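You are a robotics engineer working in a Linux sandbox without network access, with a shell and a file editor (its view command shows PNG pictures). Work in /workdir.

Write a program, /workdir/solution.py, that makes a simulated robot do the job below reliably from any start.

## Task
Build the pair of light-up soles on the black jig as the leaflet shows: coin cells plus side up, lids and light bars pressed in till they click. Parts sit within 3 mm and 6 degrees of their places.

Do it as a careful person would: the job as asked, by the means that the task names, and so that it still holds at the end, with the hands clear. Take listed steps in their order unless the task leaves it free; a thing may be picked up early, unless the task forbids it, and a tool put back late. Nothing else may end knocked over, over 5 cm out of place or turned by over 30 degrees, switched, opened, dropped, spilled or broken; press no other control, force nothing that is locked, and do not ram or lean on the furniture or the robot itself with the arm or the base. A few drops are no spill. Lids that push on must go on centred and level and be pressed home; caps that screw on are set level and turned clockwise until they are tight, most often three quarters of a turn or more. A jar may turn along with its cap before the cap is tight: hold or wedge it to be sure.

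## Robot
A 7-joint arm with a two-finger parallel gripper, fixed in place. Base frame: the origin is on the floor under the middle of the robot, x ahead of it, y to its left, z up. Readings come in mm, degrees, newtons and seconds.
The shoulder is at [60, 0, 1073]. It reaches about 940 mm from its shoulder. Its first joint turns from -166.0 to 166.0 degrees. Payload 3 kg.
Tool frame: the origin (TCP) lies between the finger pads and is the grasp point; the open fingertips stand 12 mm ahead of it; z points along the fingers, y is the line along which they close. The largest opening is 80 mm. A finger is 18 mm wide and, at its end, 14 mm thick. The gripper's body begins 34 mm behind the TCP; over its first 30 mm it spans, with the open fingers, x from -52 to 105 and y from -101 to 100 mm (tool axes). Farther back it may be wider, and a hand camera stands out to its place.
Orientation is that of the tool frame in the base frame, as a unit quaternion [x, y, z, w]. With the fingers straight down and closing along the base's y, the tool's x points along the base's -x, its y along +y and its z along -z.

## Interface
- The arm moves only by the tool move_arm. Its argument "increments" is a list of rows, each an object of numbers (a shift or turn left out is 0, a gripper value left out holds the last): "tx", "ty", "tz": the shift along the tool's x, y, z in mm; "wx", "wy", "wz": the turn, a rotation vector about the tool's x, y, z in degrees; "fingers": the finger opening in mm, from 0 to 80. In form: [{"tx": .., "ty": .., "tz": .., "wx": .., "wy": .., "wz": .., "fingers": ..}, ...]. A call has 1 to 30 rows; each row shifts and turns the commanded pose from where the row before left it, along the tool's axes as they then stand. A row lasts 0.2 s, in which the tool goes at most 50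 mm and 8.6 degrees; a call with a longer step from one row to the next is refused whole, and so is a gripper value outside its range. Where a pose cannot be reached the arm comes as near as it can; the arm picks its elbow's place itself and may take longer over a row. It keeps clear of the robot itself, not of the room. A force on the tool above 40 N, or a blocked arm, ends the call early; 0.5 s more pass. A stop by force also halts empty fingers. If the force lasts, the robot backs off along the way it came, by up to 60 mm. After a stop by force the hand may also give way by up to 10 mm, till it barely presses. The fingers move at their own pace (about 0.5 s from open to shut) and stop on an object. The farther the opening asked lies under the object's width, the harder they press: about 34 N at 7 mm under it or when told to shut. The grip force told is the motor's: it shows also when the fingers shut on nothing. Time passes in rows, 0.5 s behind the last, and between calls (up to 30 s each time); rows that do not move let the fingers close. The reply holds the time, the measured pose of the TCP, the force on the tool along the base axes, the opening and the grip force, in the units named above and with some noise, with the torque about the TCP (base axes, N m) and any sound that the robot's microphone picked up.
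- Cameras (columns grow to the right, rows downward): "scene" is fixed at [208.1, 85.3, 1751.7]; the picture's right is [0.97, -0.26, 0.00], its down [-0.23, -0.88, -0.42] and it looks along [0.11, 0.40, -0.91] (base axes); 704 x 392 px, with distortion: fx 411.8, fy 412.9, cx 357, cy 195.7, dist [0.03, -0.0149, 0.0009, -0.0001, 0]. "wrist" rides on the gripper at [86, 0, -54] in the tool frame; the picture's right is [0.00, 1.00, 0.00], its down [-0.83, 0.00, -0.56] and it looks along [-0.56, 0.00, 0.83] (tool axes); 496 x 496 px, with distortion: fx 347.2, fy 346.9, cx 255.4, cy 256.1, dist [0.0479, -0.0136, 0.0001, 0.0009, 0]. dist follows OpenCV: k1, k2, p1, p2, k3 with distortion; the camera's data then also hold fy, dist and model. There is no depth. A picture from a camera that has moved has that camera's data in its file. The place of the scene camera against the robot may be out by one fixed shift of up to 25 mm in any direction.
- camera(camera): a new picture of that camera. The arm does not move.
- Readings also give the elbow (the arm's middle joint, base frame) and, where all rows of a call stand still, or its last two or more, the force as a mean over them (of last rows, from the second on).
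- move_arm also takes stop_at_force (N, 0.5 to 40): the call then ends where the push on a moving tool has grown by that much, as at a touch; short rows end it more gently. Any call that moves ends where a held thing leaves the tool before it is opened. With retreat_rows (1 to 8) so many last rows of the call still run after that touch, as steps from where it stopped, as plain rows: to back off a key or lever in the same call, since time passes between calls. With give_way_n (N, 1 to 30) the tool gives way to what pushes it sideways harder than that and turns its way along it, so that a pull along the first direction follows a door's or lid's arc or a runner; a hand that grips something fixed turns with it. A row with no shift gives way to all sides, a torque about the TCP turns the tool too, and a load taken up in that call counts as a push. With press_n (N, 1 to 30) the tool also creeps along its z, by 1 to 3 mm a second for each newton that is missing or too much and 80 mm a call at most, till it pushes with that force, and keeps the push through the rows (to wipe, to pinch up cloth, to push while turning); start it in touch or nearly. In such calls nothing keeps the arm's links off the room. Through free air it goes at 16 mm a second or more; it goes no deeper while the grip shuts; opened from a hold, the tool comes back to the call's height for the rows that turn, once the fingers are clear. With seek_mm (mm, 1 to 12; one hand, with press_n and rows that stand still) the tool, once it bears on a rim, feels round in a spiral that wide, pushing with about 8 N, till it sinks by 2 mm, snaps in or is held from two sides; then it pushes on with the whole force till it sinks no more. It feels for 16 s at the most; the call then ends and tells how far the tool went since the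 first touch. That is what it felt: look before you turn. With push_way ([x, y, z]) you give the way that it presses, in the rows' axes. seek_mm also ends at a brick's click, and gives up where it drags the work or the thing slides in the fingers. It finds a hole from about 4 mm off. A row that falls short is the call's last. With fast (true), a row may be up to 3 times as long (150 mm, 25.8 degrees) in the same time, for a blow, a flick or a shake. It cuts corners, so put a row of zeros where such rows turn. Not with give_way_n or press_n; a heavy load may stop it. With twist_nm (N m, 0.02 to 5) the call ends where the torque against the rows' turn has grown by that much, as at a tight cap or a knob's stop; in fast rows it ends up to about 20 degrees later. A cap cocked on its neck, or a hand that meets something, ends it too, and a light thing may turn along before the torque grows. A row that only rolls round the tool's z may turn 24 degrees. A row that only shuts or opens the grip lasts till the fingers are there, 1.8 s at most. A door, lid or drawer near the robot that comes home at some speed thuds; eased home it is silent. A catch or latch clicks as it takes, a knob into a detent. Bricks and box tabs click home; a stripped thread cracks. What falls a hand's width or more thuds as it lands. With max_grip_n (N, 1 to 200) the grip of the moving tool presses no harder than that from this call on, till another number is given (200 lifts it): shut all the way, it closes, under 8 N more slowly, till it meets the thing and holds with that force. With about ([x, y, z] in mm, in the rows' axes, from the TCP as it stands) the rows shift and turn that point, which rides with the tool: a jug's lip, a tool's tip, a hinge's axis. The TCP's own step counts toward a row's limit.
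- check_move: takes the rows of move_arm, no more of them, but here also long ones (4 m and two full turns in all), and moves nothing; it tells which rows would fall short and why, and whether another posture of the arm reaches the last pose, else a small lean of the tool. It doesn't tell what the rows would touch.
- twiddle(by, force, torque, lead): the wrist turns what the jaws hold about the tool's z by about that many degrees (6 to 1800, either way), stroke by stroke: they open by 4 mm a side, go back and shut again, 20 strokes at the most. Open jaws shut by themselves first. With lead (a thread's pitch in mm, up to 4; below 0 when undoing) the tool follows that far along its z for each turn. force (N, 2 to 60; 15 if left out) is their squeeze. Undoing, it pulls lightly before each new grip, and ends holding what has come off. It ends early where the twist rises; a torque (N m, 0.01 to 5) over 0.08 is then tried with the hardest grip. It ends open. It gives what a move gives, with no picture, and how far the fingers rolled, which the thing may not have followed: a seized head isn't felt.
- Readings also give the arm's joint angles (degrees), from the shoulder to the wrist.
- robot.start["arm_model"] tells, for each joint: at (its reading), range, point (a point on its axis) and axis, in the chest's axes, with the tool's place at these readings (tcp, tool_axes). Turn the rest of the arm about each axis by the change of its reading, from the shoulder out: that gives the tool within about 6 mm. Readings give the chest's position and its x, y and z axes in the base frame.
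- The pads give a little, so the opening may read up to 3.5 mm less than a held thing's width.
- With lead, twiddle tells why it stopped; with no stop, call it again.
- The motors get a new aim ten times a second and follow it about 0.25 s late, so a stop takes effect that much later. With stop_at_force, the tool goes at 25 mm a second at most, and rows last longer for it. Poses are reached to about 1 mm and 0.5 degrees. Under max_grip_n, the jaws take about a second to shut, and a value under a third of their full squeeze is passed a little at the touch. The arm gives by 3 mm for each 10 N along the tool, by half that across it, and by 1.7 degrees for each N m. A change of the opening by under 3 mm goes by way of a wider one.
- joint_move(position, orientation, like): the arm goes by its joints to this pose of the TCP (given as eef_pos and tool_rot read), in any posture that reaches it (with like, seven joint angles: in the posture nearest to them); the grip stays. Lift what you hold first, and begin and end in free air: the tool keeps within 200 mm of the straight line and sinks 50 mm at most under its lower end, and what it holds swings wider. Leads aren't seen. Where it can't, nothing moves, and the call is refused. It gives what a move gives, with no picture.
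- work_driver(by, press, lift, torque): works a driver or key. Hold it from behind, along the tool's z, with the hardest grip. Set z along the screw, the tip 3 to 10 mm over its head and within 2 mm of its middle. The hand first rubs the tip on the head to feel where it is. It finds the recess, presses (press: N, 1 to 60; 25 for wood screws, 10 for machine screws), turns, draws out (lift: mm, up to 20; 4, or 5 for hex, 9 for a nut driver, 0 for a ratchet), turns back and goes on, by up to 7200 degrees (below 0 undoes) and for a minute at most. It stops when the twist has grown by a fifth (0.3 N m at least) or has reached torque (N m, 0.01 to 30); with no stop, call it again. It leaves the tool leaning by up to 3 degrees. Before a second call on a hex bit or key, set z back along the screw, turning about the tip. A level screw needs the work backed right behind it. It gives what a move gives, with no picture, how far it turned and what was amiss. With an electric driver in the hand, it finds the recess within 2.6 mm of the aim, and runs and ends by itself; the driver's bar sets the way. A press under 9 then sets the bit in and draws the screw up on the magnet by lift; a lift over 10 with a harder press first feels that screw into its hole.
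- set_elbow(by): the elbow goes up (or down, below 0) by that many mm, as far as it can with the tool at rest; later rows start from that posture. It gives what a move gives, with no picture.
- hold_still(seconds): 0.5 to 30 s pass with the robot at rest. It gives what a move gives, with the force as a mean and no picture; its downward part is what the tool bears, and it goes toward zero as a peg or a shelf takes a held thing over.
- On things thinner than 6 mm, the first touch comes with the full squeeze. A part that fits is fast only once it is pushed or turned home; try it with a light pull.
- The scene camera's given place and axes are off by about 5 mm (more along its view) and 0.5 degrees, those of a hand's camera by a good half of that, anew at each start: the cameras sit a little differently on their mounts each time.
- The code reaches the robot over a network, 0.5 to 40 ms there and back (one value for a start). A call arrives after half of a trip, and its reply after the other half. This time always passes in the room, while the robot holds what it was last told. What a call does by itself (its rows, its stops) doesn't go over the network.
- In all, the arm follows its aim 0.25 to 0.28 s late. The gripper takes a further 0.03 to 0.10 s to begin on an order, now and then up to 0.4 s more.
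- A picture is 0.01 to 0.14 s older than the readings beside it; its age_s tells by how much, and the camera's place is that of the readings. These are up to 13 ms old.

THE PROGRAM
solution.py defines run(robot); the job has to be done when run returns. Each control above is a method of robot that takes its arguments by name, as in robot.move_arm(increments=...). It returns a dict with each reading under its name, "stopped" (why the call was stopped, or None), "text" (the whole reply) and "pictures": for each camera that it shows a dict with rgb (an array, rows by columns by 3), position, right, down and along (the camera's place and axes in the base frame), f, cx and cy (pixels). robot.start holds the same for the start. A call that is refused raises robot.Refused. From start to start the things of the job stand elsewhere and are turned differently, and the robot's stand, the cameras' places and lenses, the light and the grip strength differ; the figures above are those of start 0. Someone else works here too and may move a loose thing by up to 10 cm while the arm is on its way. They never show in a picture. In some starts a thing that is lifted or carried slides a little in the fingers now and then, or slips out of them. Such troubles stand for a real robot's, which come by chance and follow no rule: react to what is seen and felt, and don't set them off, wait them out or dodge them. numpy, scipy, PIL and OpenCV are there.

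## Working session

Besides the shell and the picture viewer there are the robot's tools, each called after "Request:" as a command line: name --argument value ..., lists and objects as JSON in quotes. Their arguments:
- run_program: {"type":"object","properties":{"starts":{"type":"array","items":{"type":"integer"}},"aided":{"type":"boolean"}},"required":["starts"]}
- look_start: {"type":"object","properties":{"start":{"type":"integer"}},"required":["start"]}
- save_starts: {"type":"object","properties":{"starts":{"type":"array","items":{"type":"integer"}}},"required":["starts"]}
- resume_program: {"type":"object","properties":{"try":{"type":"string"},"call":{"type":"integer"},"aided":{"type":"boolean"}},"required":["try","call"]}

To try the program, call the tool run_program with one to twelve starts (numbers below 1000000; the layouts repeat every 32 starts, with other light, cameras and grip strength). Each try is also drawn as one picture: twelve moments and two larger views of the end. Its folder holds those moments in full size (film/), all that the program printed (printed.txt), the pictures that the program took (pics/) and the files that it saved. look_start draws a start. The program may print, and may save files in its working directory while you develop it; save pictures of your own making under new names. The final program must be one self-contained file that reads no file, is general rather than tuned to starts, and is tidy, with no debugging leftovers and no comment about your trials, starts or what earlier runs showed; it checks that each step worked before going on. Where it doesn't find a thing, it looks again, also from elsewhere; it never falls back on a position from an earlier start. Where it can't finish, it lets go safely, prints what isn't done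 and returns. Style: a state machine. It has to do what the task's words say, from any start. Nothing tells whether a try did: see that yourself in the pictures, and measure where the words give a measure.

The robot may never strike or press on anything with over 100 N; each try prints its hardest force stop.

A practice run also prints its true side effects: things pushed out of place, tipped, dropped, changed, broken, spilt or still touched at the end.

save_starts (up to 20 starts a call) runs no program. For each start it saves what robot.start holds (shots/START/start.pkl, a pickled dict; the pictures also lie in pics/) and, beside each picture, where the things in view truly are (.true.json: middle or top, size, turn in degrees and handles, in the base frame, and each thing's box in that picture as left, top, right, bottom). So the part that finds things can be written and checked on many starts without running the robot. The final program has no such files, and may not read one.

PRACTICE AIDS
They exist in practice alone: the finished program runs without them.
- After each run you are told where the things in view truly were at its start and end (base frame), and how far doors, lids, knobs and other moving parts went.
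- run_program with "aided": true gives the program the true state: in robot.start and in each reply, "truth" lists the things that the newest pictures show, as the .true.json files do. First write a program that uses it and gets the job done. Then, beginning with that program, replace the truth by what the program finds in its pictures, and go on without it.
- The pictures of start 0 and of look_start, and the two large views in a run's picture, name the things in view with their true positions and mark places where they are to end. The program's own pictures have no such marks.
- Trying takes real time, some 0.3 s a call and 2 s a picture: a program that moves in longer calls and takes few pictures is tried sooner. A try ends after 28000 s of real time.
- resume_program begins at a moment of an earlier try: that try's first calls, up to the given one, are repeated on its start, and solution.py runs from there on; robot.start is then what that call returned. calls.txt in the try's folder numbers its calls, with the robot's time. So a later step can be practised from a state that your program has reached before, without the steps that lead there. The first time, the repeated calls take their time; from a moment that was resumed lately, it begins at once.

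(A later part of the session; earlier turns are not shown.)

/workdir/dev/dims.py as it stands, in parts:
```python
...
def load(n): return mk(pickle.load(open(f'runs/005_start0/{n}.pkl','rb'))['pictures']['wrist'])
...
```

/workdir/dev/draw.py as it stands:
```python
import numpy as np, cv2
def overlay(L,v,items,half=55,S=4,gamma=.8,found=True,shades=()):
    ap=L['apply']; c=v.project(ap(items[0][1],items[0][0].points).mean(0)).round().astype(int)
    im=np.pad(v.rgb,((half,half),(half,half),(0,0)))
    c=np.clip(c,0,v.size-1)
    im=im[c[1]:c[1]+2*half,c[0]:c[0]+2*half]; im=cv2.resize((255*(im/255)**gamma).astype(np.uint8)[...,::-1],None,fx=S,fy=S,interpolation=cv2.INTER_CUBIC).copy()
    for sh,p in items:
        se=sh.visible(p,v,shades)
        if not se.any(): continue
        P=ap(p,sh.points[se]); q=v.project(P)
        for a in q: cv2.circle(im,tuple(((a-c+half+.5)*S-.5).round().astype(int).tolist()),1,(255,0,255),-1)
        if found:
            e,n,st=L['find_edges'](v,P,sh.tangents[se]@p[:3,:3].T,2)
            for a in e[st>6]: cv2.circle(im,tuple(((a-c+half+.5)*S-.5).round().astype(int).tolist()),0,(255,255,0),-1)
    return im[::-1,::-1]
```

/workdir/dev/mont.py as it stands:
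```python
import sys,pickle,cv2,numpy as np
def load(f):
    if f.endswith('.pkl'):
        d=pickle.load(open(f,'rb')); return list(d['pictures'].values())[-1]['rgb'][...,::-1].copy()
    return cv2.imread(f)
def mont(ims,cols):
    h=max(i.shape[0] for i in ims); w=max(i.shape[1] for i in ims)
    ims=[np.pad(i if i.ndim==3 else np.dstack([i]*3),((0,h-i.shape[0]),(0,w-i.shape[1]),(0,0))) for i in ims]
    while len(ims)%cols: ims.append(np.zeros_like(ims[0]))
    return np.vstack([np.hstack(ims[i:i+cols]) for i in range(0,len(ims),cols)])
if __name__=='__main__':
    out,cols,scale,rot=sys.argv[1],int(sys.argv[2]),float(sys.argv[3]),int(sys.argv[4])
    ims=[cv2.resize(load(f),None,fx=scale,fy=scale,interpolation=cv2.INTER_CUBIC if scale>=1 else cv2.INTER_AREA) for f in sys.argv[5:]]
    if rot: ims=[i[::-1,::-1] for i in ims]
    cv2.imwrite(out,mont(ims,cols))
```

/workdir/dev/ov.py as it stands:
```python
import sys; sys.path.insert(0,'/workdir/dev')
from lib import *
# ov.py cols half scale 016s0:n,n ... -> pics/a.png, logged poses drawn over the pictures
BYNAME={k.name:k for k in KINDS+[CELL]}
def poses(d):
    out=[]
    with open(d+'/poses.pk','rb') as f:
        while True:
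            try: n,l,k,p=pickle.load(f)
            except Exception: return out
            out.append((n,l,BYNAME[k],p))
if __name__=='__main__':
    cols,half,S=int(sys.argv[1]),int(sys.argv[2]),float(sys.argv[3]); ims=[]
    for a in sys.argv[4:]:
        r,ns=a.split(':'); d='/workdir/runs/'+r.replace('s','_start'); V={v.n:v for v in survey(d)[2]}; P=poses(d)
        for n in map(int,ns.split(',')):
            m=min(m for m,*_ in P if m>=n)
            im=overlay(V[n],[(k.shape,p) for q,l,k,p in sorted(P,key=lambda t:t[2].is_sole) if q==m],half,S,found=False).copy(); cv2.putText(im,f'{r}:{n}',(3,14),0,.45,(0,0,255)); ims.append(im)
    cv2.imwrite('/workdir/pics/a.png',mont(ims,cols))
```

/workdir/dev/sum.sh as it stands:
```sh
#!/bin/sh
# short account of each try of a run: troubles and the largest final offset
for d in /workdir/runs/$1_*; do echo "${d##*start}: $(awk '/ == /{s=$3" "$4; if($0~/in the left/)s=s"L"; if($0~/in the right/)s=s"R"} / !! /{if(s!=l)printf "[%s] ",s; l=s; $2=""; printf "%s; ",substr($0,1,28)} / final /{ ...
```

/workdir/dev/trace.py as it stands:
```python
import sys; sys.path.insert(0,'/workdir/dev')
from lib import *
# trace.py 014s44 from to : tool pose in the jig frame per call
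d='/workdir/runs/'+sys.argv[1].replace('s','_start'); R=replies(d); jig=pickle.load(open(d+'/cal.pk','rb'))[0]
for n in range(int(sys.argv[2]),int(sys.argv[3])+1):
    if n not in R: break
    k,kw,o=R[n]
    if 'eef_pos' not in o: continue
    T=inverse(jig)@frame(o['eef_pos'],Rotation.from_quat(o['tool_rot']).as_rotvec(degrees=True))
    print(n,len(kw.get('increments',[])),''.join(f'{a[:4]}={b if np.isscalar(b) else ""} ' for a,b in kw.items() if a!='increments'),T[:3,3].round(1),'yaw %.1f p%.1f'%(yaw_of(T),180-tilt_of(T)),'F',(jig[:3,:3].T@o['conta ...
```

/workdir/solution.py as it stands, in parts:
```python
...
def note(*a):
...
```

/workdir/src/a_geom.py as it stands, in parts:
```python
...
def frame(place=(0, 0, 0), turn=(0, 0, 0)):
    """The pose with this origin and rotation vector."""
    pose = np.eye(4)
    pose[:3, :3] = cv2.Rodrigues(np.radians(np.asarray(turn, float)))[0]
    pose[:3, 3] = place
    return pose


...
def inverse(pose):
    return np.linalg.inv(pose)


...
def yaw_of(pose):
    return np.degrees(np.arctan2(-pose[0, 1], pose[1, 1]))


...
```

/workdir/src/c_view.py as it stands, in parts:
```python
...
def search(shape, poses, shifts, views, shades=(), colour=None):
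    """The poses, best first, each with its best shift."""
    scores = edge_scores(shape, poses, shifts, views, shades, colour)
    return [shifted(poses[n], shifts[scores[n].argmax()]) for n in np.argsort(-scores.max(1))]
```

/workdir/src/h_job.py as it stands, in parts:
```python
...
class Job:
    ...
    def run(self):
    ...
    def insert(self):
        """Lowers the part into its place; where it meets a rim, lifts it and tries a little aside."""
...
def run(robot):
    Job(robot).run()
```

Request:
run_program --starts '[65,67,68,69,70,39]'

```text
start 65: the program ran to its end; ended at 605 s after 468 calls; force stops 0; side effects: none; picture: runs/016_start65/film.png
truly, at the start (base frame, mm): left trainer sole middle [391.0, 717.0, 751.0], turned 121.0 degrees; battery case middle [232.0, 728.0, 748.0], turned -17.0 degrees; coin cell middle [300.0, 772.0, 759.0], turned -54.0 degrees; forefoot pad middle [134.0, 658.0, 746.0], turned -37.0 degrees; right trainer sole middle [641.0, 438.0, 751.0], turned -47.0 degrees; battery case middle [512.0, 317.0, 748.0], turned -25.0 degrees; coin cell middle [750.0, 421.0, 759.0], turned -38.0 degrees; forefoot pad middle [662.0, 341.0, 746.0], turned 70.0 degrees; light bar middle [314.0, 504.0, 746.0], turned -152.0 degrees; light bar middle [450.0, 373.0, 746.0], turned 127.0 degrees; battery lid middle [229.0, 647.0, 744.0], turned 148.0 degrees; light bar middle [589.0, 267.0, 746.0], turned 34.0 degrees; light bar middle [406.0, 419.0, 746.0], turned 130.0 degrees; battery lid middle [540.0, 228.0, 744.0], turned 169.0 degrees
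truly, at the end (base frame, mm): left trainer sole middle [449.0, 600.0, 761.0], turned -45.0 degrees; battery case middle [406.0, 559.0, 767.0], turned -46.0 degrees; forefoot pad middle [553.0, 561.0, 772.0], turned -133.0 degrees; right trainer sole middle [522.0, 527.0, 761.0], turned -45.0 degrees; battery case middle [480.0, 486.0, 767.0], turned -46.0 degrees; forefoot pad middle [481.0, 630.0, 772.0], turned 72.0 degrees; light bar middle [432.0, 607.0, 771.0], turned 135.0 degrees; light bar middle [505.0, 534.0, 771.0], turned 135.0 degrees; battery lid middle [406.0, 559.0, 775.0], turned 135.0 degrees; light bar middle [529.0, 511.0, 771.0], turned -45.0 degrees; light bar middle [455.0, 583.0, 771.0], turned 134.0 degrees; battery lid middle [480.0, 486.0, 775.0], turned 135.0 degrees; light-up sole leaflet middle [683.0, 726.0, 873.0], turned -44.0 degrees; parts board middle [300.0, 772.0, 748.0], turned -54.0 degrees; parts board middle [750.0, 421.0, 748.0], turned -38.0 degrees; medium heel part middle [240.0, 870.0, 770.0], turned -42.0 degrees
right sole: it is not where it was
battery case in the right sole: it slipped from the fingers
Both soles are built.

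start 67: the program ran to its end; ended at 545 s after 447 calls; force stops 0; side effects: none; picture: runs/016_start67/film.png
truly, at the start (base frame, mm): left trainer sole middle [325.0, 742.0, 751.0], turned -44.0 degrees; battery case middle [276.0, 467.0, 748.0], turned -27.0 degrees; coin cell middle [239.0, 773.0, 759.0], turned -66.0 degrees; forefoot pad middle [110.0, 694.0, 746.0], turned -49.0 degrees; right trainer sole middle [600.0, 503.0, 751.0], turned -27.0 degrees; battery case middle [542.0, 369.0, 748.0], turned 81.0 degrees; coin cell middle [693.0, 441.0, 759.0], turned -49.0 degrees; forefoot pad middle [467.0, 400.0, 746.0], turned 150.0 degrees; light bar middle [242.0, 653.0, 746.0], turned 59.0 degrees; light bar middle [274.0, 552.0, 746.0], turned 76.0 degrees; battery lid middle [358.0, 468.0, 744.0], turned -104.0 degrees; light bar middle [596.0, 335.0, 746.0], turned -45.0 degrees; light bar middle [470.0, 315.0, 746.0], turned 129.0 degrees; battery lid middle [388.0, 362.0, 744.0], turned 73.0 degrees
truly, at the end (base frame, mm): left trainer sole middle [412.0, 636.0, 761.0], turned -46.0 degrees; battery case middle [370.0, 595.0, 767.0], turned -45.0 degrees; forefoot pad middle [519.0, 594.0, 772.0], turned -144.0 degrees; right trainer sole middle [488.0, 561.0, 761.0], turned -45.0 degrees; battery case middle [447.0, 520.0, 767.0], turned 135.0 degrees; forefoot pad middle [445.0, 667.0, 772.0], turned 130.0 degrees; light bar middle [395.0, 643.0, 771.0], turned -46.0 degrees; light bar middle [419.0, 620.0, 771.0], turned -46.0 degrees; battery lid middle [370.0, 595.0, 775.0], turned 134.0 degrees; light bar middle [495.0, 545.0, 771.0], turned -45.0 degrees; light bar middle [471.0, 568.0, 771.0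], turned 135.0 degrees; battery lid middle [447.0, 520.0, 775.0], turned 135.0 degrees; light-up sole leaflet middle [623.0, 846.0, 873.0], turned -50.0 degrees; parts board middle [239.0, 773.0, 748.0], turned -66.0 degrees; parts board middle [693.0, 441.0, 748.0], turned -49.0 degrees; medium heel part middle [205.0, 905.0, 770.0], turned -42.0 degrees
right sole: it slipped from the fingers
red light bar in the right sole: it slipped from the fingers
Both soles are built.

start 68: the program ran to its end; ended at 655 s after 561 calls; force stops 0; side effects: none; picture: runs/016_start68/film.png
truly, at the start (base frame, mm): left trainer sole middle [559.0, 273.0, 751.0], turned 70.0 degrees; battery case middle [449.0, 99.0, 748.0], turned 99.0 degrees; coin cell middle [731.0, 301.0, 759.0], turned -79.0 degrees; forefoot pad middle [691.0, 417.0, 746.0], turned 95.0 degrees; right trainer sole middle [716.0, -71.0, 751.0], turned 81.0 degrees; battery case middle [515.0, -123.0, 748.0], turned 170.0 degrees; coin cell middle [614.0, -170.0, 759.0], turned -67.0 degrees; forefoot pad middle [864.0, -136.0, 746.0], turned 134.0 degrees; light bar middle [464.0, 411.0, 746.0], turned -173.0 degrees; light bar middle [504.0, 387.0, 746.0], turned 168.0 degrees; battery lid middle [623.0, 427.0, 744.0], turned -74.0 degrees; light bar middle [421.0, 156.0, 746.0], turned 42.0 degrees; light bar middle [440.0, -113.0, 746.0], turned -3.0 degrees; battery lid middle [439.0, -8.0, 744.0], turned 6.0 degrees; parts board middle [614.0, -170.0, 748.0], turned -67.0 degrees
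truly, at the end (base frame, mm): left trainer sole middle [641.0, 157.0, 761.0], turned -90.0 degrees; battery case middle [583.0, 157.0, 767.0], turned 90.0 degrees; forefoot pad middle [686.0, 156.0, 772.0], turned 0.0 degrees; right trainer sole middle [641.0, 54.0, 761.0], turned -91.0 degrees; battery case middle [583.0, 55.0, 767.0], turned 89.0 degrees; forefoot pad middle [687.0, 55.0, 772.0], turned 106.0 degrees; light bar middle [634.0, 38.0, 771.0], turned 90.0 degrees; light bar middle [635.0, 141.0, 771.0], turned 90.0 degrees; battery lid middle [583.0, 55.0, 775.0], turned -91.0 degrees; light bar middle [635.0, 174.0, 771.0], turned -90.0 degrees; light bar middle [635.0, 71.0, 771.0], turned -90.0 degrees; battery lid middle [583.0, 157.0, 775.0], turned -90.0 degrees; parts board middle [731.0, 301.0, 748.0], turned -79.0 degrees; light-up sole leaflet middle [934.0, 167.0, 873.0], turned -89.0 degrees; parts board middle [614.0, -170.0, 748.0], turned -67.0 degrees; medium heel part middle [685.0, 495.0, 770.0], turned -87.0 degrees
battery lid in the right sole: it slipped from the fingers
blue light bar in the left sole: it slipped from the fingers
Both soles are built.

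start 69: the program ran to its end; ended at 522 s after 433 calls; force stops 0; side effects: none; picture: runs/016_start69/film.png
truly, at the start (base frame, mm): left trainer sole middle [576.0, 371.0, 751.0], turned 89.0 degrees; battery case middle [428.0, 262.0, 748.0], turned 173.0 degrees; coin cell middle [739.0, 423.0, 759.0], turned -117.0 degrees; forefoot pad middle [456.0, 461.0, 746.0], turned 9.0 degrees; right trainer sole middle [678.0, 18.0, 751.0], turned -91.0 degrees; battery case middle [483.0, 10.0, 748.0], turned -156.0 degrees; coin cell middle [680.0, -60.0, 759.0], turned -83.0 degrees; forefoot pad middle [550.0, -65.0, 746.0], turned -125.0 degrees; light bar middle [550.0, 519.0, 746.0], turned -101.0 degrees; light bar middle [673.0, 514.0, 746.0], turned -54.0 degrees; battery lid middle [497.0, 150.0, 744.0], turned 112.0 degrees; light bar middle [485.0, 282.0, 746.0], turned -25.0 degrees; light bar middle [447.0, 179.0, 746.0], turned 154.0 degrees; battery lid middle [480.0, 79.0, 744.0], turned -127.0 degrees; parts board middle [680.0, -60.0, 748.0], turned -83.0 degrees
truly, at the end (base frame, mm): left trainer sole middle [641.0, 257.0, 761.0], turned -90.0 degrees; battery case middle [582.0, 257.0, 767.0], turned 90.0 degrees; forefoot pad middle [685.0, 255.0, 772.0], turned -67.0 degrees; right trainer sole middle [641.0, 153.0, 761.0], turned -91.0 degrees; forefoot pad middle [687.0, 155.0, 772.0], turned -138.0 degrees; light bar middle [635.0, 137.0, 771.0], turned -90.0 degrees; light bar middle [635.0, 170.0, 771.0], turned 90.0 degrees; battery lid middle [582.0, 257.0, 775.0], turned 90.0 degrees; light bar middle [634.0, 273.0, 771.0], turned -90.0 degrees; light bar middle [634.0, 240.0, 771.0],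 turned 91.0 degrees; battery lid middle [583.0, 154.0, 775.0], turned -91.0 degrees; parts board middle [739.0, 423.0, 748.0], turned -117.0 degrees; light-up sole leaflet middle [920.0, 318.0, 873.0], turned -82.0 degrees; medium heel part middle [685.0, 595.0, 770.0], turned -87.0 degrees; large top block middle [555.0, 596.0, 759.0], turned -88.0 degrees
red light bar in the right sole: it is not where it was
Both soles are built.

start 70: the program ran to its end; ended at 487 s after 394 calls; force stops 0; side effects: none; picture: runs/016_start70/film.png
truly, at the start (base frame, mm): left trainer sole middle [306.0, 636.0, 751.0], turned -42.0 degrees; battery case middle [464.0, 235.0, 748.0], turned 164.0 degrees; coin cell middle [147.0, 665.0, 759.0], turned -62.0 degrees; forefoot pad middle [222.0, 461.0, 746.0], turned -127.0 degrees; right trainer sole middle [563.0, 377.0, 751.0], turned -45.0 degrees; battery case middle [360.0, 328.0, 748.0], turned 67.0 degrees; coin cell middle [621.0, 311.0, 759.0], turned -38.0 degrees; forefoot pad middle [582.0, 244.0, 746.0], turned -80.0 degrees; light bar middle [291.0, 388.0, 746.0], turned -12.0 degrees; light bar middle [139.0, 574.0, 746.0], turned -2.0 degrees; battery lid middle [58.0, 564.0, 744.0], turned 105.0 degrees; light bar middle [505.0, 155.0, 746.0], turned 20.0 degrees; light bar middle [441.0, 138.0, 746.0], turned -1.0 degrees; battery lid middle [267.0, 316.0, 744.0], turned -36.0 degrees; parts board middle [147.0, 665.0, 748.0], turned -62.0 degrees; large top block middle [77.0, 708.0, 759.0], turned -43.0 degrees
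truly, at the end (base frame, mm): left trainer sole middle [377.0, 528.0, 761.0], turned -45.0 degrees; battery case middle [410.0, 415.0, 767.0], turned 135.0 degrees; forefoot pad middle [222.0, 461.0, 746.0], turned -127.0 degrees; right trainer sole middle [451.0, 456.0, 761.0], turned -45.0 degrees; battery case middle [335.0, 487.0, 767.0], turned -46.0 degrees; forefoot pad middle [582.0, 244.0, 746.0], turned -80.0 degrees; light bar middle [361.0, 535.0, 771.0], turned -45.0 degrees; light bar middle [384.0, 512.0, 771.0], turned -45.0 degrees; battery lid middle [410.0, 415.0, 775.0], turned 135.0 degrees; light bar middle [458.0, 440.0, 771.0], turned -45.0 degrees; light bar middle [441.0, 138.0, 746.0], turned -1.0 degrees; battery lid middle [335.0, 487.0, 775.0], turned -46.0 degrees; parts board middle [147.0, 665.0, 748.0], turned -62.0 degrees; light-up sole leaflet middle [645.0, 588.0, 873.0], turned -45.0 degrees; parts board middle [621.0, 311.0, 748.0], turned -38.0 degrees; large top block middle [77.0, 708.0, 759.0], turned -43.0 degrees
right sole: it is not where it was
Stopped: the fingers cannot get at the blue light bar. Not done: blue light bar in the right sole, forefoot pad in the left sole, forefoot pad in the right sole.

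start 39: the program ran to its end; ended at 724 s after 566 calls; force stops 0; side effects: none; picture: runs/016_start39/film.png
truly, at the start (base frame, mm): left trainer sole middle [282.0, 672.0, 751.0], turned -42.0 degrees; battery case middle [152.0, 467.0, 748.0], turned 32.0 degrees; coin cell middle [245.0, 824.0, 759.0], turned -53.0 degrees; forefoot pad middle [179.0, 534.0, 746.0], turned -144.0 degrees; right trainer sole middle [520.0, 391.0, 751.0], turned -43.0 degrees; battery case middle [431.0, 301.0, 748.0], turned -145.0 degrees; coin cell middle [599.0, 342.0, 759.0], turned -33.0 degrees; forefoot pad middle [267.0, 329.0, 746.0], turned 26.0 degrees; light bar middle [133.0, 652.0, 746.0], turned -162.0 degrees; light bar middle [93.0, 688.0, 746.0], turned 158.0 degrees; battery lid middle [76.0, 599.0, 744.0], turned 83.0 degrees; light bar middle [453.0, 232.0, 746.0], turned -125.0 degrees; light bar middle [225.0, 430.0, 746.0], turned 175.0 degrees; battery lid middle [500.0, 261.0, 744.0], turned -149.0 degrees; parts board middle [599.0, 342.0, 748.0], turned -33.0 degrees
truly, at the end (base frame, mm): left trainer sole middle [343.0, 564.0, 761.0], turned -44.0 degrees; battery case middle [302.0, 523.0, 767.0], turned -44.0 degrees; forefoot pad middle [376.0, 596.0, 772.0], turned 159.0 degrees; right trainer sole middle [416.0, 491.0, 761.0], turned -45.0 degrees; battery case middle [375.0, 450.0, 767.0], turned 135.0 degrees; forefoot pad middle [447.0, 524.0, 772.0], turned -8.0 degrees; light bar middle [326.0, 571.0, 771.0], turned 136.0 degrees; light bar middle [400.0, 498.0, 771.0], turned 135.0 degrees; battery lid middle [302.0, 523.0, 775.0], turned -44.0 degrees; light bar middle [423.0, 475.0, 771.0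], turned -45.0 degrees; light bar middle [350.0, 548.0, 771.0], turned 135.0 degrees; battery lid middle [375.0, 450.0, 775.0], turned 135.0 degrees; light-up sole leaflet middle [570.0, 726.0, 873.0], turned -36.0 degrees; parts board middle [245.0, 824.0, 748.0], turned -53.0 degrees; medium heel part middle [134.0, 834.0, 770.0], turned -42.0 degrees; large top block middle [42.0, 743.0, 759.0], turned -43.0 degrees
blue light bar in the right sole: it is not where it was
blue light bar in the right sole: it is not where it was
blue light bar in the right sole: it is not where it was
blue light bar in the right sole: it is not where it was
blue light bar in the right sole: it is not where it was
blue light bar in the right sole: it is not where it was
blue light bar in the right sole: it is not where it was
blue light bar in the right sole: it is not where it was
blue light bar in the right sole: it is not where it was
Both soles are built.
```

```bash
cd /workdir && dev/sum.sh 016
```

```text
39: [left sole] 48  hop; [coin cellL] 156  slid; [blue lightR] 335  set down [109.9 680.7 7; 347  it is not where it was; 361  it is not where it was; 375  it is not where it was; 389  it is not where it was; 403  it is not where it was; 417  it is not where it was; 431  it is not where it was; 445  it is not where it was; 459  it is not where it was; 481  set down [109.5 683.0 7; max 0.7
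65: [right sole] 71  it is not where it was; [battery caseR] 153  it slipped from the fin; 173  set down [531.8 332.0 7; [battery lidR] 304  hop; max 0.9
67: [right sole] 77  it slipped from the fing; [battery caseL] 122  slid; [red lightR] 312  it slipped from the fin; [forefoot padL] 393  slid; [forefoot padR] 423  slid; max 2.3
68: [left sole] 48  hop; [right sole] 86  hop; 88  slid; 103  hop; [battery lidL] 224  slid; [battery lidR] 248  it slipped from the fin; 276  hop; 281  hop; 293  hop; 300  hop; 308  hop; 319  hop; 324  hop; 332  hop; 334  set down [580.3 -74.5 7; 363  hop; 373  hop; [blue lightL] 446  it slipped from the fin; [forefoot padR] 540  slid; max 1.3
69: [battery lidR] 232  hop; 240  hop; [red lightR] 280  it is not where it was; [blue lightL] 336  hop; max 1.3
70: [right sole] 71  it is not where it was; [coin cellL] 172  slid; [battery lidR] 266  hop; 275  hop; max 0.0
```

```bash
cd /workdir && cat > final.sh <<'EOF'
#!/bin/sh
# final build: no recorder, no notes
cd /workdir && cat src/*.py | grep -v '^ *note(' > solution.py && python -m py_compile solution.py
EOF
chmod +x final.sh; git init -q . 2>/dev/null; printf 'runs\nshots\npics\n__pycache__\nstart0\n' > .gitignore; git add -A >/dev/null 2>&1; git -c user.name=a -c user.email=a@b commit -qm "run 016: 5 of 6" || cp -r src src016
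sed -n '/== blue light bar in the right/,$p' runs/016_start39/steps.txt | head -24; grep -B2 -A6 -h '!! slid' runs/016_start{39,67,68,70}/steps.txt | grep -v "track\|pressed\|==" | cut -c1-110; python dev/ov.py 6 75 1.6 016s39:331,347,361,153,156 016s67:119,122,390,393,420,423 016s68:88,221,224,537,540 016s70:169,172
```

```text
327 == blue light bar in the right sole [93.2 688.2 740.0] pitch 16.00 twist 71.37 width 43.70
329 track blue light bar 1.00 [0.2 -0.1] -0.16
332 at [0.0 0.3 -0.0]
334 gripped blue light bar 43.00 0.95 [-0.7 0.0 0.5]
335 !! set down [109.9 680.7 759.0] 15.97
345 sighting 0.77 [-300.4 -79.8 6.6]
345 examined 0.82 [-300.9 -78.6 6.7] 16.56
345 found [-300.9 -78.6 6.7] 16.56
345 == blue light bar in the right sole [110.6 686.2 740.5] pitch 16.56 twist -89.33 width 8.90
347 track blue light bar 0.55 [-0.4 -0.2] 0.10
347 !! it is not where it was
353 sighting 0.75 [-299.5 -80.0 6.6]
359 sighting 0.75 [-299.5 -80.5 6.6]
359 examined 0.81 [-301.0 -78.7 6.5] 16.65
359 found [-301.0 -78.7 6.5] 16.65
359 == blue light bar in the right sole [110.5 686.2 740.4] pitch 16.65 twist -89.35 width 8.90
361 track blue light bar 0.50 [-0.2 -0.3] -0.27
361 !! it is not where it was
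367 sighting 0.73 [-299.6 -80.1 6.6]
373 sighting 0.76 [-299.6 -80.5 6.6]
373 examined 0.82 [-301.1 -78.5 6.4] 17.17
373 found [-301.1 -78.5 6.4] 17.17
373 == blue light bar in the right sole [110.4 686.5 740.3] pitch 17.17 twist -89.19 width 8.90
375 track blue light bar 0.54 [-0.4 -0.2] -0.12
156 in hand coin cell 0.34
156 maybe slid coin cell 0.97 [-0.1 0.0 -0.0] [-0.5 -2.1 -0.0]
156 !! slid
158 in hand coin cell 0.83
160 in hand coin cell 0.80
166 down [-0.2 -0.4 4.3] left -0.20 False [0.5 0.2 1.0] 
--
122 in hand battery case 0.27
122 maybe slid battery case 0.99 [0.1 -0.0 -2.3] [0.1 0.4 -0.0]
122 !! slid
124 in hand battery case 0.97
126 in hand battery case 0.93
134 down [0.1 0.2 7.7] left 0.28 False [0.1 -0.3 -0.7] 
--
393 in hand forefoot pad 0.37
393 maybe slid forefoot pad 1.00 [0.4 -0.1 0.4] [1.6 -0.1 -0.1]
393 !! slid
395 in hand forefoot pad 1.00
397 in hand forefoot pad 0.99
405 down [-0.2 0.4 4.4] left 0.50 False [-0.9 -0.4 0.6] 
--
423 in hand forefoot pad 0.29
423 maybe slid forefoot pad 0.79 [-0.0 0.1 1.6] [-1.0 -0.2 0.0]
423 !! slid
425 in hand forefoot pad 0.79
427 in hand forefoot pad 0.66
435 down [-0.2 -0.0 5.0] left 0.07 False [-0.3 0.9 -0.3] 
--
88 in hand right sole 0.47
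88 maybe slid right sole 0.89 [-0.5 0.0 1.0] [0.1 2.5 0.0]
88 !! slid
91 in hand right sole 0.90
93 in hand right sole 0.90
103 down [0.6 0.2 3.5] left 3.63 True [-0.8 -1.3 -0.4] 
103 !! hop
105 in hand right sole 0.86
110 down [0.4 0.6 0.1] left 0.13 False [0.3 -1.9 1.6] 
--
224 in hand battery lid 0.14
224 maybe slid battery lid 0.89 [-0.5 0.0 -2.3] [-0.3 -0.4 -0.4]
224 !! slid
226 in hand battery lid 0.87
228 in hand battery lid 0.90
231 down [0.3 0.1 0.2] left 0.21 True [-0.2 -0.1 0.2] snap
--
540 in hand forefoot pad 0.22
540 maybe slid forefoot pad 0.82 [-0.4 -0.1 1.0] [1.0 1.1 -0.0]
540 !! slid
542 in hand forefoot pad 0.75
544 in hand forefoot pad 0.87
549 down [0.2 0.2 4.9] left 0.08 False [0.6 -0.1 -0.2] 
--
172 in hand coin cell 0.00
172 maybe slid coin cell 1.00 [-0.0 0.0 1.0] [-0.6 -1.1 -0.0]
172 !! slid
174 in hand coin cell 1.00
176 in hand coin cell 0.84
178 down [0.1 0.1 4.8] left 0.09 False [-0.2 0.1 -0.1] bash: git: command not found
Traceback (most recent call last):
  File "/workdir/dev/ov.py", line 18, in <module>
    im=overlay(V[n],[(k.shape,p) for q,l,k,p in sorted(P,key=lambda t:t[2].is_sole) if q==m],half,S,found=False).copy(); cv2.putText(im,f'{r}:{n}',(3,14),0,.45,(0,0,255)); ims.append(im)
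               ~^^^
KeyError: 331
```

```bash
cd /workdir; rm -f .gitignore; grep -h -B4 "gripped" runs/016_start67/steps.txt | tail -10; grep -h -B3 -A6 "gripped coin" runs/016_start70/steps.txt | head -10;  grep -h -B3 -A3 "gripped fore" runs/016_start68/steps.txt | tail -7; python dev/ov.py 5 75 2 016s39:347,361 016s67:390,393,420,423 016s68:537,540 016s70:169,172
```

```text
383 == forefoot pad in the left sole [467.3 400.1 739.8] pitch 0.00 twist 18.92 width 38
385 track forefoot pad 0.94 [0.0 0.1] -0.00
388 at [0.1 0.0 1.0]
390 gripped forefoot pad 36.20 0.65 [-0.1 0.0 -0.5]
--
412 pressed 4.00 0.11 
413 == forefoot pad in the right sole [110.1 694.7 739.8] pitch 4.00 twist 53.01 width 38
415 track forefoot pad 0.69 [0.4 0.0] 0.00
418 at [0.4 0.0 0.2]
420 gripped forefoot pad 36.30 0.39 [-0.5 0.0 -0.2]
161 == coin cell in the left sole [147.0 665.6 756.5] pitch 0.02 twist -55.15 width 20
163 track coin cell 0.84 [-0.8 -0.4] 0.00
167 at [0.4 -0.2 0.3]
169 gripped coin cell 18.70 0.69 [-0.3 0.0 -0.3]
172 in hand coin cell 0.00
172 maybe slid coin cell 1.00 [-0.0 0.0 1.0] [-0.6 -1.1 -0.0]
172 !! slid
174 in hand coin cell 1.00
174 track left sole 0.84 [-0.0 -0.0] 0.02
176 in hand coin cell 0.84
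530 == forefoot pad in the right sole [863.7 -136.3 740.1] pitch 12.00 twist 37.07 width 38
532 track forefoot pad 0.81 [0.2 0.1] 0.00
535 at [0.3 -0.0 0.1]
537 gripped forefoot pad 36.30 0.61 [-0.0 0.0 -0.4]
540 in hand forefoot pad 0.22
540 maybe slid forefoot pad 0.82 [-0.4 -0.1 1.0] [1.0 1.1 -0.0]
540 !! slid
```

View /workdir/pics/a.png

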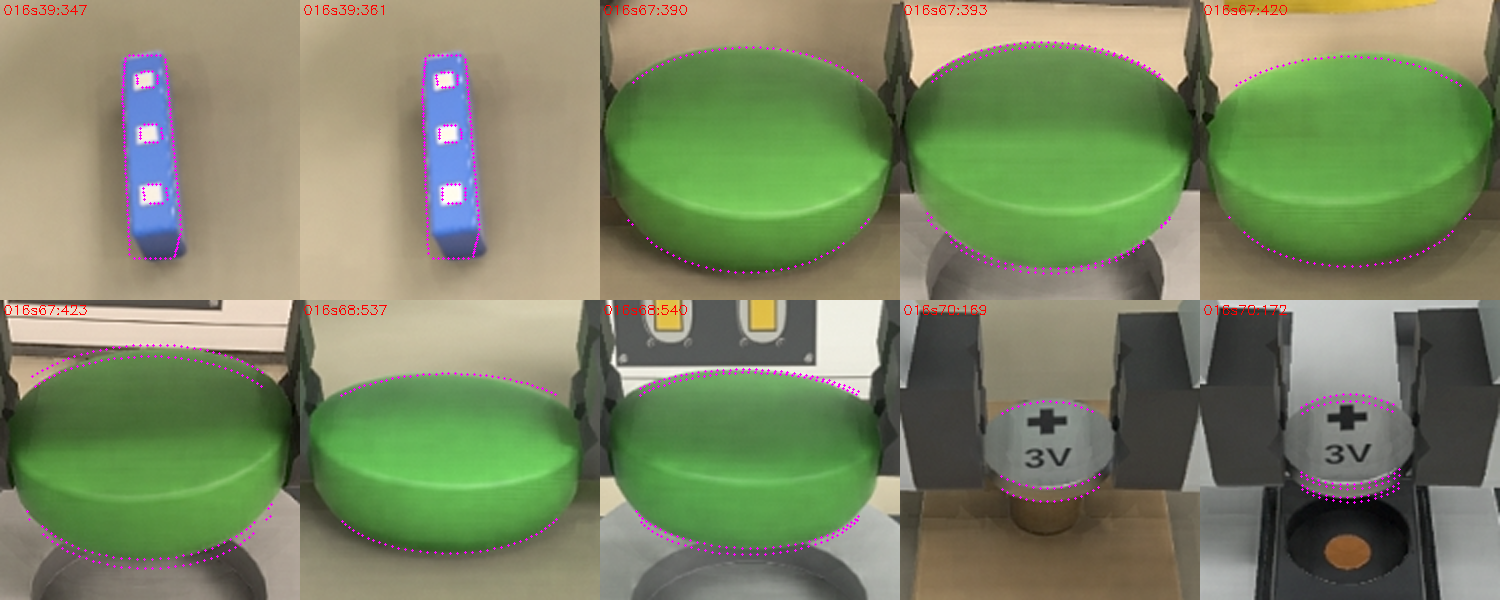

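```bash
cd /workdir && for s in 65 69 70 68; do echo $s; sed -n '/== battery lid in the right/,/== red/p' runs/016_start$s/steps.txt | grep -v "in hand\|!! hop\|sighting" | sed 's/battery lid//; s/ in the right sole//; s/right sole/R/' | cut -c1-80 | head -50; done; grep -h -B6 -A4 "48 !! hop" runs/016_start39/steps.txt; grep -h -B4 -A4 "336 !! hop" runs/016_start69/steps.txt;  python dev/trace.py 016s69 226 248
```

```text
65
289 ==  [539.6 228.2 740.2] pitch 0.00 twist 54.09 width 28.90
291 track  1.00 [0.5 0.3] -0.17
294 at [-0.6 0.4 0.5]
296 gripped  28.30 0.72 [0.8 -0.0 -0.3]
299 track R 0.85 [0.0 0.1] 0.02
301 track R 0.82 [0.4 -0.1] 0.02
304 down [0.7 -0.1 1.5] left 1.50 True [-0.3 0.6 0.2] 
306 track R 0.91 [-0.2 -0.1] -0.01
310 down [-0.1 0.3 0.8] left 0.80 False [0.3 0.3 1.3] 
314 track R 0.90 [-0.1 -0.1] 0.02
314 track  0.96 [0.2 0.3] 0.57
317 pressed 12.00 0.11 snap
318 == red light bar in the left sole [313.8 504.0 740.0] pitch 0.00 twist 54.50
69
217 ==  [480.5 79.5 740.5] pitch 0.02 twist -47.66 width 28.90
219 track  1.00 [0.1 -0.4] 0.01
222 at [-0.2 -0.4 -0.1]
224 gripped  28.50 0.91 [0.1 0.0 0.2]
227 track R 0.93 [-0.2 -0.2] -0.09
229 track R 0.95 [-0.0 -0.1] 0.03
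232 down [0.1 0.1 1.6] left 1.55 True [0.6 0.4 0.7] 
234 track R 0.86 [-0.1 -0.1] -0.06
240 down [0.1 -0.1 1.8] left 1.75 True [1.2 0.8 0.5] 
242 track R 0.86 [0.2 0.2] 0.06
246 down [0.1 0.8 0.8] left 0.75 False [0.1 -0.1 1.3] 
250 track R 0.89 [0.1 0.0] -0.10
250 track  0.96 [-0.1 1.7] 0.19
253 pressed 12.00 -0.21 snap
254 == red light bar in the left sole [485.6 282.4 740.3] pitch 0.04 twist 31.13
70
249 ==  [57.9 563.8 740.2] pitch 4.00 twist 14.49 width 34.80
251 track  1.00 [0.2 0.2] -0.03
254 at [-0.1 -0.1 0.0]
256 gripped  34.40 0.87 [-0.3 -0.0 0.0]
259 track R 0.81 [0.4 -0.0] 0.09
261 track R 0.82 [-0.2 0.1] -0.09
266 down [-0.2 -0.1 1.4] left 1.44 True [-0.2 -0.1 0.5] 
268 track R 0.88 [0.2 -0.3] 0.04
275 down [0.2 -0.1 1.8] left 1.84 True [0.1 -0.4 0.7] 
277 track R 0.87 [-0.2 0.0] 0.06
281 down [-1.4 0.6 0.6] left 0.64 False [0.2 -0.6 1.5] 
285 track R 0.93 [-0.6 0.1] 0.37
285 track  0.97 [0.0 0.0] -0.30
288 pressed 12.00 0.04 snap
289 == red light bar in the left sole [290.9 387.7 740.0] pitch 0.01 twist 18.95
68
239 ==  [622.7 427.0 740.1] pitch 16.00 twist 68.20 width 34.80
241 track  0.96 [-0.3 0.2] 0.19
244 at [0.3 0.2 0.0]
246 gripped  34.60 0.65 [-0.1 0.0 -0.1]
248 !! it slipped from the fingers
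260 examined 0.90 [-230.3 -6.0 4.6] 0.29
260 found [-230.4 -5.8 4.3] 0.00
260 ==  [634.8 335.8 740.4] pitch 0.00 twist -15.92 width 28.90
262 track  1.00 [-0.3 -0.1] 0.05
265 at [-0.6 -0.2 -0.5]
267 gripped  28.00 0.93 [0.2 0.0 0.6]
270 track R 0.91 [0.2 -0.2] -0.02
272 track R 0.88 [-0.1 0.1] -0.02
276 down [-0.2 -0.1 1.9] left 1.93 True [-0.6 0.6 -0.3] 
278 track R 0.91 [-0.2 0.2] -0.09
281 down [-0.0 -0.2 1.9] left 1.94 True [-0.1 -0.3 0.5] 
283 track R 0.93 [0.0 0.0] -0.23
293 down [-0.3 0.4 1.9] left 1.94 True [-0.4 0.6 0.1] 
295 track R 0.92 [0.0 -0.5] 0.30
300 down [0.2 -0.3 4.4] left 4.44 True [0.5 -0.2 0.5] 
302 track R 0.83 [0.2 0.2] -0.04
308 down [-1.0 -0.1 2.1] left 2.14 True [0.5 -0.2 0.2] 
310 track R 0.91 [-0.1 0.1] 0.01
319 down [0.9 -0.3 1.9] left 1.94 True [0.7 0.1 0.6] 
321 track R 0.91 [-0.1 -0.1] -0.02
324 down [0.0 2.3 4.2] left 4.15 True [-1.1 1.0 0.7] 
326 track R 0.92 [-0.1 -0.1] 0.14
332 down [0.2 -1.8 4.3] left 4.35 True [-0.5 -0.4 0.2] 
334 !! set down [580.3 -74.5 756.0] 0.12
344 examined 0.92 [178.6 -58.2 4.2] 0.46
344 found [178.6 -58.2 4.2] 0.00
344 ==  [581.9 -73.1 740.4] pitch 0.00 twist -0.20 width 28.90
346 track  1.00 [0.2 0.5] -0.14
349 at [0.0 0.6 -0.1]
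351 gripped  28.30 0.81 [-0.8 0.0 -0.1]
354 track R 0.90 [0.4 -0.1] -0.04
356 track R 0.87 [-0.3 0.0] 0.03
363 down [-0.0 -0.1 1.7] left 1.74 True [0.4 0.2 1.1] 
365 track R 0.93 [-0.0 0.4] -0.18
373 down [-0.4 0.3 1.6] left 1.64 True [-0.1 0.2 -0.7] 
375 track R 0.90 [0.0 -0.4] -0.02
383 down [0.1 1.3 0.9] left 0.85 False [-0.5 -0.1 2.3] 
387 track R 0.92 [0.3 0.0] -0.07
387 track  0.98 [-0.1 0.2] 0.43
390 pressed 12.00 0.03 snap
391 == red light bar in the left sole [420.2 156.3 739.9] pitch 0.00 twist 109.1
41 gripped left sole 56.50 0.49 [0.1 0.0 -0.0]
44 in hand left sole 0.32
44 maybe slid left sole 0.45 [0.4 -0.4 0.2] [1.6 -3.2 -0.9]
46 in hand left sole 0.36
46 maybe slid left sole 0.45 [0.4 -0.4 0.2] [1.6 -3.2 -0.9]
48 down [-0.5 -0.2 4.4] left 4.30 True [-0.8 1.0 0.2] 
48 !! hop
50 in hand left sole 0.32
50 maybe slid left sole 0.45 [0.4 -0.4 0.2] [1.6 -3.2 -0.9]
60 down [-0.7 -0.2 -0.1] left -0.10 False [-0.3 1.8 -0.9] 
64 track left sole 0.94 [0.4 0.2] 0.45
326 track left sole 0.83 [0.1 0.1] -0.22
328 in hand blue light bar 0.80
328 track left sole 0.75 [0.3 0.2] -0.04
336 down [-0.5 0.2 7.8] left 3.79 True [-1.0 -0.9 0.2] 
336 !! hop
338 in hand blue light bar 0.87
338 track left sole 0.76 [-0.5 -0.2] -0.01
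343 down [0.1 -0.7 3.8] left -0.21 False [0.1 -0.2 -1.3] 
347 track left sole 0.88 [0.1 0.0] 0.02
226 7  [ 51.7 -58.5  55.5] yaw 89.9 p0.3 F [-0.  1. -1.] 28.5 25.0  
228 2 give=12.0  [ 51.3 -58.9  43.9] yaw 89.8 p0.2 F [ 0. -0. -0.] 28.5 25.2  
230 3 give=12.0 stop=3.5  [ 51.6 -59.4  40.3] yaw 89.8 p0.1 F [ 0. -0.  1.] 28.5 25.6  
231 2 give=12.0 stop=3.5  [ 51.4 -59.   38.1] yaw 89.8 p0.3 F [-0.  1.  0.] 28.5 25.2  
232 4 give=2.0 stop=5.0  [ 51.6 -58.9  36.8] yaw 89.8 p0.5 F [-0.  1.  1.] 28.5 25.3 in row 4: the force on the tool chang 
233 1 give=12.0  [ 51.5 -59.1  38.8] yaw 89.8 p0.3 F [ 0. -0. -1.] 28.5 24.8  
235 2 give=12.0 stop=3.5  [ 51.4 -59.2  40.2] yaw 89.8 p0.5 F [0. 1. 0.] 28.5 25.1  
236 2 give=12.0 stop=3.5  [ 51.8 -59.2  38.6] yaw 89.8 p0.5 F [ 0. -1.  0.] 28.5 25.4  
237 1 give=12.0 stop=3.5  [ 51.8 -59.1  38.7] yaw 89.8 p0.5 F [-0.  0. -0.] 28.5 25.1  
238 1 give=12.0 stop=3.5  [ 50.3 -59.2  38.4] yaw 89.8 p0.2 F [-1. -0. -1.] 28.5 25.0  
239 1 give=12.0 stop=3.5  [ 51.3 -59.3  37.4] yaw 89.8 p0.1 F [-1.  1.  1.] 28.5 24.7  
240 4 give=2.0 stop=5.0  [ 51.3 -59.3  37. ] yaw 89.8 p0.1 F [-1.  1.  0.] 28.5 24.9 in row 3: the force on the tool chang 
241 1 give=12.0  [ 51.1 -59.3  39.5] yaw 89.8 p0.1 F [-0. -0.  0.] 28.5 24.5  
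243 2 give=12.0 stop=3.5  [ 51.4 -58.3  40.4] yaw 89.8 p0.1 F [0. 0. 0.] 28.5 25.1  
244 1 give=12.0 stop=3.5  [ 51.6 -58.2  40.2] yaw 89.8 p0.5 F [-0. -0. -1.] 28.5 24.7  
245 2 give=12.0 stop=3.5  [ 51.5 -58.   37.9] yaw 89.8 p0.5 F [-0.  0. -0.] 28.5 25.3  
246 4 give=2.0 stop=5.0  [ 51.6 -58.1  36. ] yaw 89.8 p0.5 F [0. 0. 1.] 28.5 25.1  
247 5  [ 51.7 -58.2  34.7] yaw 89.8 p0.1 F [-1. -1.  0.] 37.2 0.1  
248 3 give=12.0  [ 51.8 -57.9  60. ] yaw 89.8 p0.1 F [-0. -0.  0.] 37.2 0.1  
```

```bash
cd /workdir && cat > dev/downs.py <<'EOF'
import sys; sys.path.insert(0,'/workdir/dev')
from lib import *
import re
# downs.py kindword run.. : every descent: side, heading, x y left ; then the final offsets
w=sys.argv[1]
for r in sys.argv[2:]:
  for d in sorted(glob.glob(f'/workdir/runs/{r}_*')):
    jig=pickle.load(open(d+'/cal.pk','rb'))[0]; L={int(l.split()[0]):l for l in open(d+'/log.txt')}; cur='';out=[]
    for l in open(d+'/steps.txt'):
        if ' == ' in l: cur=l.split('[')[0]
        if ' down ' in l and '!!' not in l and w in cur.split(' in the')[0]:
            n=int(l.split()[0]); q=eval(re.search(r'tool_rot: (\[.*?\])',L[n]).group(1)); T=inverse(jig)@frame(turn=Rotation.from_quat(q).as_rotvec(degrees=True))
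            sn=[m-n for m in range(n,n+9) if m in L and 'snap' in L[m]]
            out.append(f"{'L' if 'left' in cur else 'R'}h{yaw_of(T):.0f}"+l[l.index('['):l.index(']')+1]+('B' if 'True' in l else '')+(f's{sn[0]}' if sn else ''))
        if ' final ' in l and w in l.split(' in the')[0]: out.append('fin'+l[l.index('['):].strip())
    print(d.split('start')[1],*out)
EOF
python dev/downs.py lid 015 016; python dev/downs.py case 016;python dev/downs.py red 016; python dev/downs.py blue 016; python dev/downs.py pad 016; python dev/downs.py sole 016; grep -h "track battery case" runs/016_*/steps.txt | grep " -\?0.00$" | cut -d' ' -f5- | paste -s
```

```text
0 Lh90[-0.1 -0.0 0.1]s0 Rh89[-0.7 -0.4 2.1]s8 Rh89[0.1 2.5 10.0] Rh90[0.5 -0.2 -0.3] fin[0.6 0.3] fin[-0.6 -1.5]
34 Lh-180[0.7 -0.1 -2.5] Lh90[-0.1 0.2 -2.0]s6 Rh90[-0.3 0.3 0.1]s0 fin[0.3 0.4] fin[-0.1 0.7]
39
44 Lh91[0.0 -0.6 2.1] Lh91[-0.0 -0.4 1.7] Lh91[0.2 -0.3 1.9]s6 Rh90[-0.3 0.2 1.6]s7 fin[-0.2 -0.2] fin[-0.3 -0.3]
39 Lh90[-0.3 0.2 1.0]s1 Rh89[0.0 0.2 1.0]s6 fin[-0.7 0.2] fin[-0.1 0.5]
65 Lh90[0.1 0.2 0.5]s1 Rh90[0.7 -0.1 1.5]Bs7 Rh90[-0.1 0.3 0.8]s1 fin[-0.9 -0.2] fin[0.3 0.4]
67 Lh90[-0.2 -0.1 0.6]s1 Rh90[0.3 0.1 0.6]s6 fin[-0.2 0.2] fin[0.1 0.4]
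68 Lh90[0.3 0.1 0.2]Bs0 Rh90[-0.2 -0.1 1.9]B Rh90[-0.0 -0.2 1.9]B Rh90[-0.3 0.4 1.9]B Rh90[0.2 -0.3 4.4]B Rh90[-1.0 -0.1 2.1]B Rh90[0.9 -0.3 1.9]B Rh90[0.0 2.3 4.2]B Rh90[0.2 -1.8 4.3]B Rh90[-0.0 -0.1 1.7]B Rh89[-0.4 0.3 1.6]B Rh90[0.1 1.3 0.9]s1 fin[-0.2 -0.1] fin[0.3 0.4]
69 Lh90[0.4 0.4 1.1]s6 Rh90[0.1 0.1 1.6]B Rh90[0.1 -0.1 1.8]B Rh90[0.1 0.8 0.8]s6 fin[-0.2 -0.0] fin[-0.7 1.1]
70 Lh90[-0.6 0.4 0.7]s6 Rh180[-0.2 -0.1 1.4]B Rh180[0.2 -0.1 1.8]Bs7 Rh180[-1.4 0.6 0.6]s1
39 Lh90[-0.2 -0.0 8.6] Rh90[-0.1 -0.5 9.8] fin[-0.1 0.2] fin[-0.2 -0.2]
65 Lh180[0.4 -0.1 8.9] Rh-90[-0.1 0.1 11.0] fin[0.4 0.5] fin[-0.3 -0.1]
67 Lh90[0.1 0.2 7.7] Rh90[-0.1 -0.2 9.3] fin[-0.6 0.0] fin[-0.2 -0.2]
68 Lh90[0.1 -0.2 9.4] Rh89[0.6 -0.2 9.5] fin[-0.1 0.3] fin[0.3 0.3]
69 Lh90[-0.3 0.1 9.1] Rh90[0.3 -0.0 10.4] fin[-0.2 -0.3] fin[0.5 -0.3]
70 Lh90[-0.3 -0.0 8.7] Rh90[0.2 0.3 10.5]
39 Lh91[0.1 -0.1 3.0]s6 Rh90[-0.1 0.4 3.7]s6 fin[-0.0 0.0] fin[-0.1 0.2]
65 Lh90[-0.2 -0.2 3.1]s6 Rh90[0.2 0.1 4.2]s6 fin[0.0 -0.0] fin[0.2 0.1]
67 Lh90[-0.1 -0.6 4.5]s6 fin[-0.2 0.2] fin[0.1 0.2]
68 Lh90[0.2 0.4 3.9]s6 Rh90[0.0 -0.2 4.1]s6 fin[-0.1 0.1] fin[-0.1 0.4]
69 Lh90[0.5 -0.0 3.5]s6 Rh90[-0.3 0.1 4.7]s6 fin[-0.1 0.1] fin[-0.2 0.3]
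70 Lh90[-0.4 -0.4 4.4]s6 Rh90[0.1 -0.4 4.7]s6
39 Lh90[0.2 -0.3 4.0]s6 Rh91[0.2 0.1 3.8]s6 fin[-0.0 0.0] fin[-0.1 0.3]
65 Lh89[0.7 0.1 4.1]s6 Rh90[-0.3 0.6 4.6]s6 fin[-0.1 0.1] fin[0.1 0.1]
67 Lh90[0.5 0.3 4.2]s6 Rh90[-0.0 0.2 3.4]s6 fin[-0.1 0.1] fin[0.1 0.3]
68 Lh91[0.4 0.0 3.7]s6 Rh90[-0.0 0.2 3.9]s6 fin[-0.1 0.0] fin[0.1 0.2]
69 Lh90[-0.5 0.2 7.8]B Lh90[0.1 -0.7 3.8]s6 Rh90[0.0 0.1 4.1]s6 fin[-0.1 0.1] fin[-0.1 0.4]
70 Lh90[-0.4 -0.2 3.8]s6
39 Lh90[-0.1 -0.5 3.1] Rh90[0.1 -0.1 2.7] fin[-0.3 0.5] fin[-0.1 0.3]
65 Lh90[0.0 -0.4 2.5] Rh90[-0.2 -0.2 3.6] fin[-0.3 -0.2] fin[-0.4 0.4]
67 Lh90[-0.2 0.4 4.4] Rh90[-0.2 -0.0 5.0] fin[-0.5 -0.0] fin[0.8 0.3]
68 Lh90[0.0 -0.4 3.6] Rh89[0.2 0.2 4.9] fin[-0.5 -0.5] fin[-0.6 1.1]
69 Lh90[0.1 -0.2 3.8] Rh90[-0.1 0.2 2.4] fin[0.3 -0.4] fin[-0.5 0.2]
70
39 Lh90[-0.5 -0.2 4.4]B Lh90[-0.7 -0.2 -0.1] Rh90[0.2 0.2 0.6] fin[-0.0 0.7] fin[0.4 0.6]
65 Lh90[0.2 0.5 0.5] Rh90[-0.0 -0.1 0.5] fin[-0.2 0.3] fin[-0.5 0.6]
67 Lh90[-0.5 0.6 0.1] Rh90[0.2 -0.2 0.5] fin[-2.3 0.2] fin[1.1 0.7]
68 Lh90[-0.0 0.4 5.1]B Lh90[0.1 0.2 -0.1] Rh-90[0.1 -0.1 2.1]B Rh-90[0.6 0.2 3.5]B Rh-90[0.4 0.6 0.1] fin[-0.2 0.8] fin[-0.7 0.2]
69 Lh89[-0.0 -0.1 0.3] Rh90[0.3 0.1 -0.1] fin[-0.3 0.2] fin[0.4 0.6]
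70 Lh90[0.1 0.1 -0.0] Rh90[-0.0 0.0 0.2]
1.00 [-0.1 0.2] -0.00	0.98 [-0.2 -0.2] -0.00	0.98 [0.4 0.5] -0.00	0.96 [-0.1 -0.0] 0.00	0.99 [-0.3 -0.1] -0.00	0.98 [-0.6 0.0] -0.00	0.98 [-0.2 -0.2] -0.00	0.99 [-0.1 0.3] -0.00	1.00 [0.3 0.3] 0.00	0.97 [-0.2 -0.3] -0.00	0.98 [0.5 -0.3] -0.00	0.98 [0.1 -0.3] -0.00	0.95 [0.1 0.2] 0.00
```

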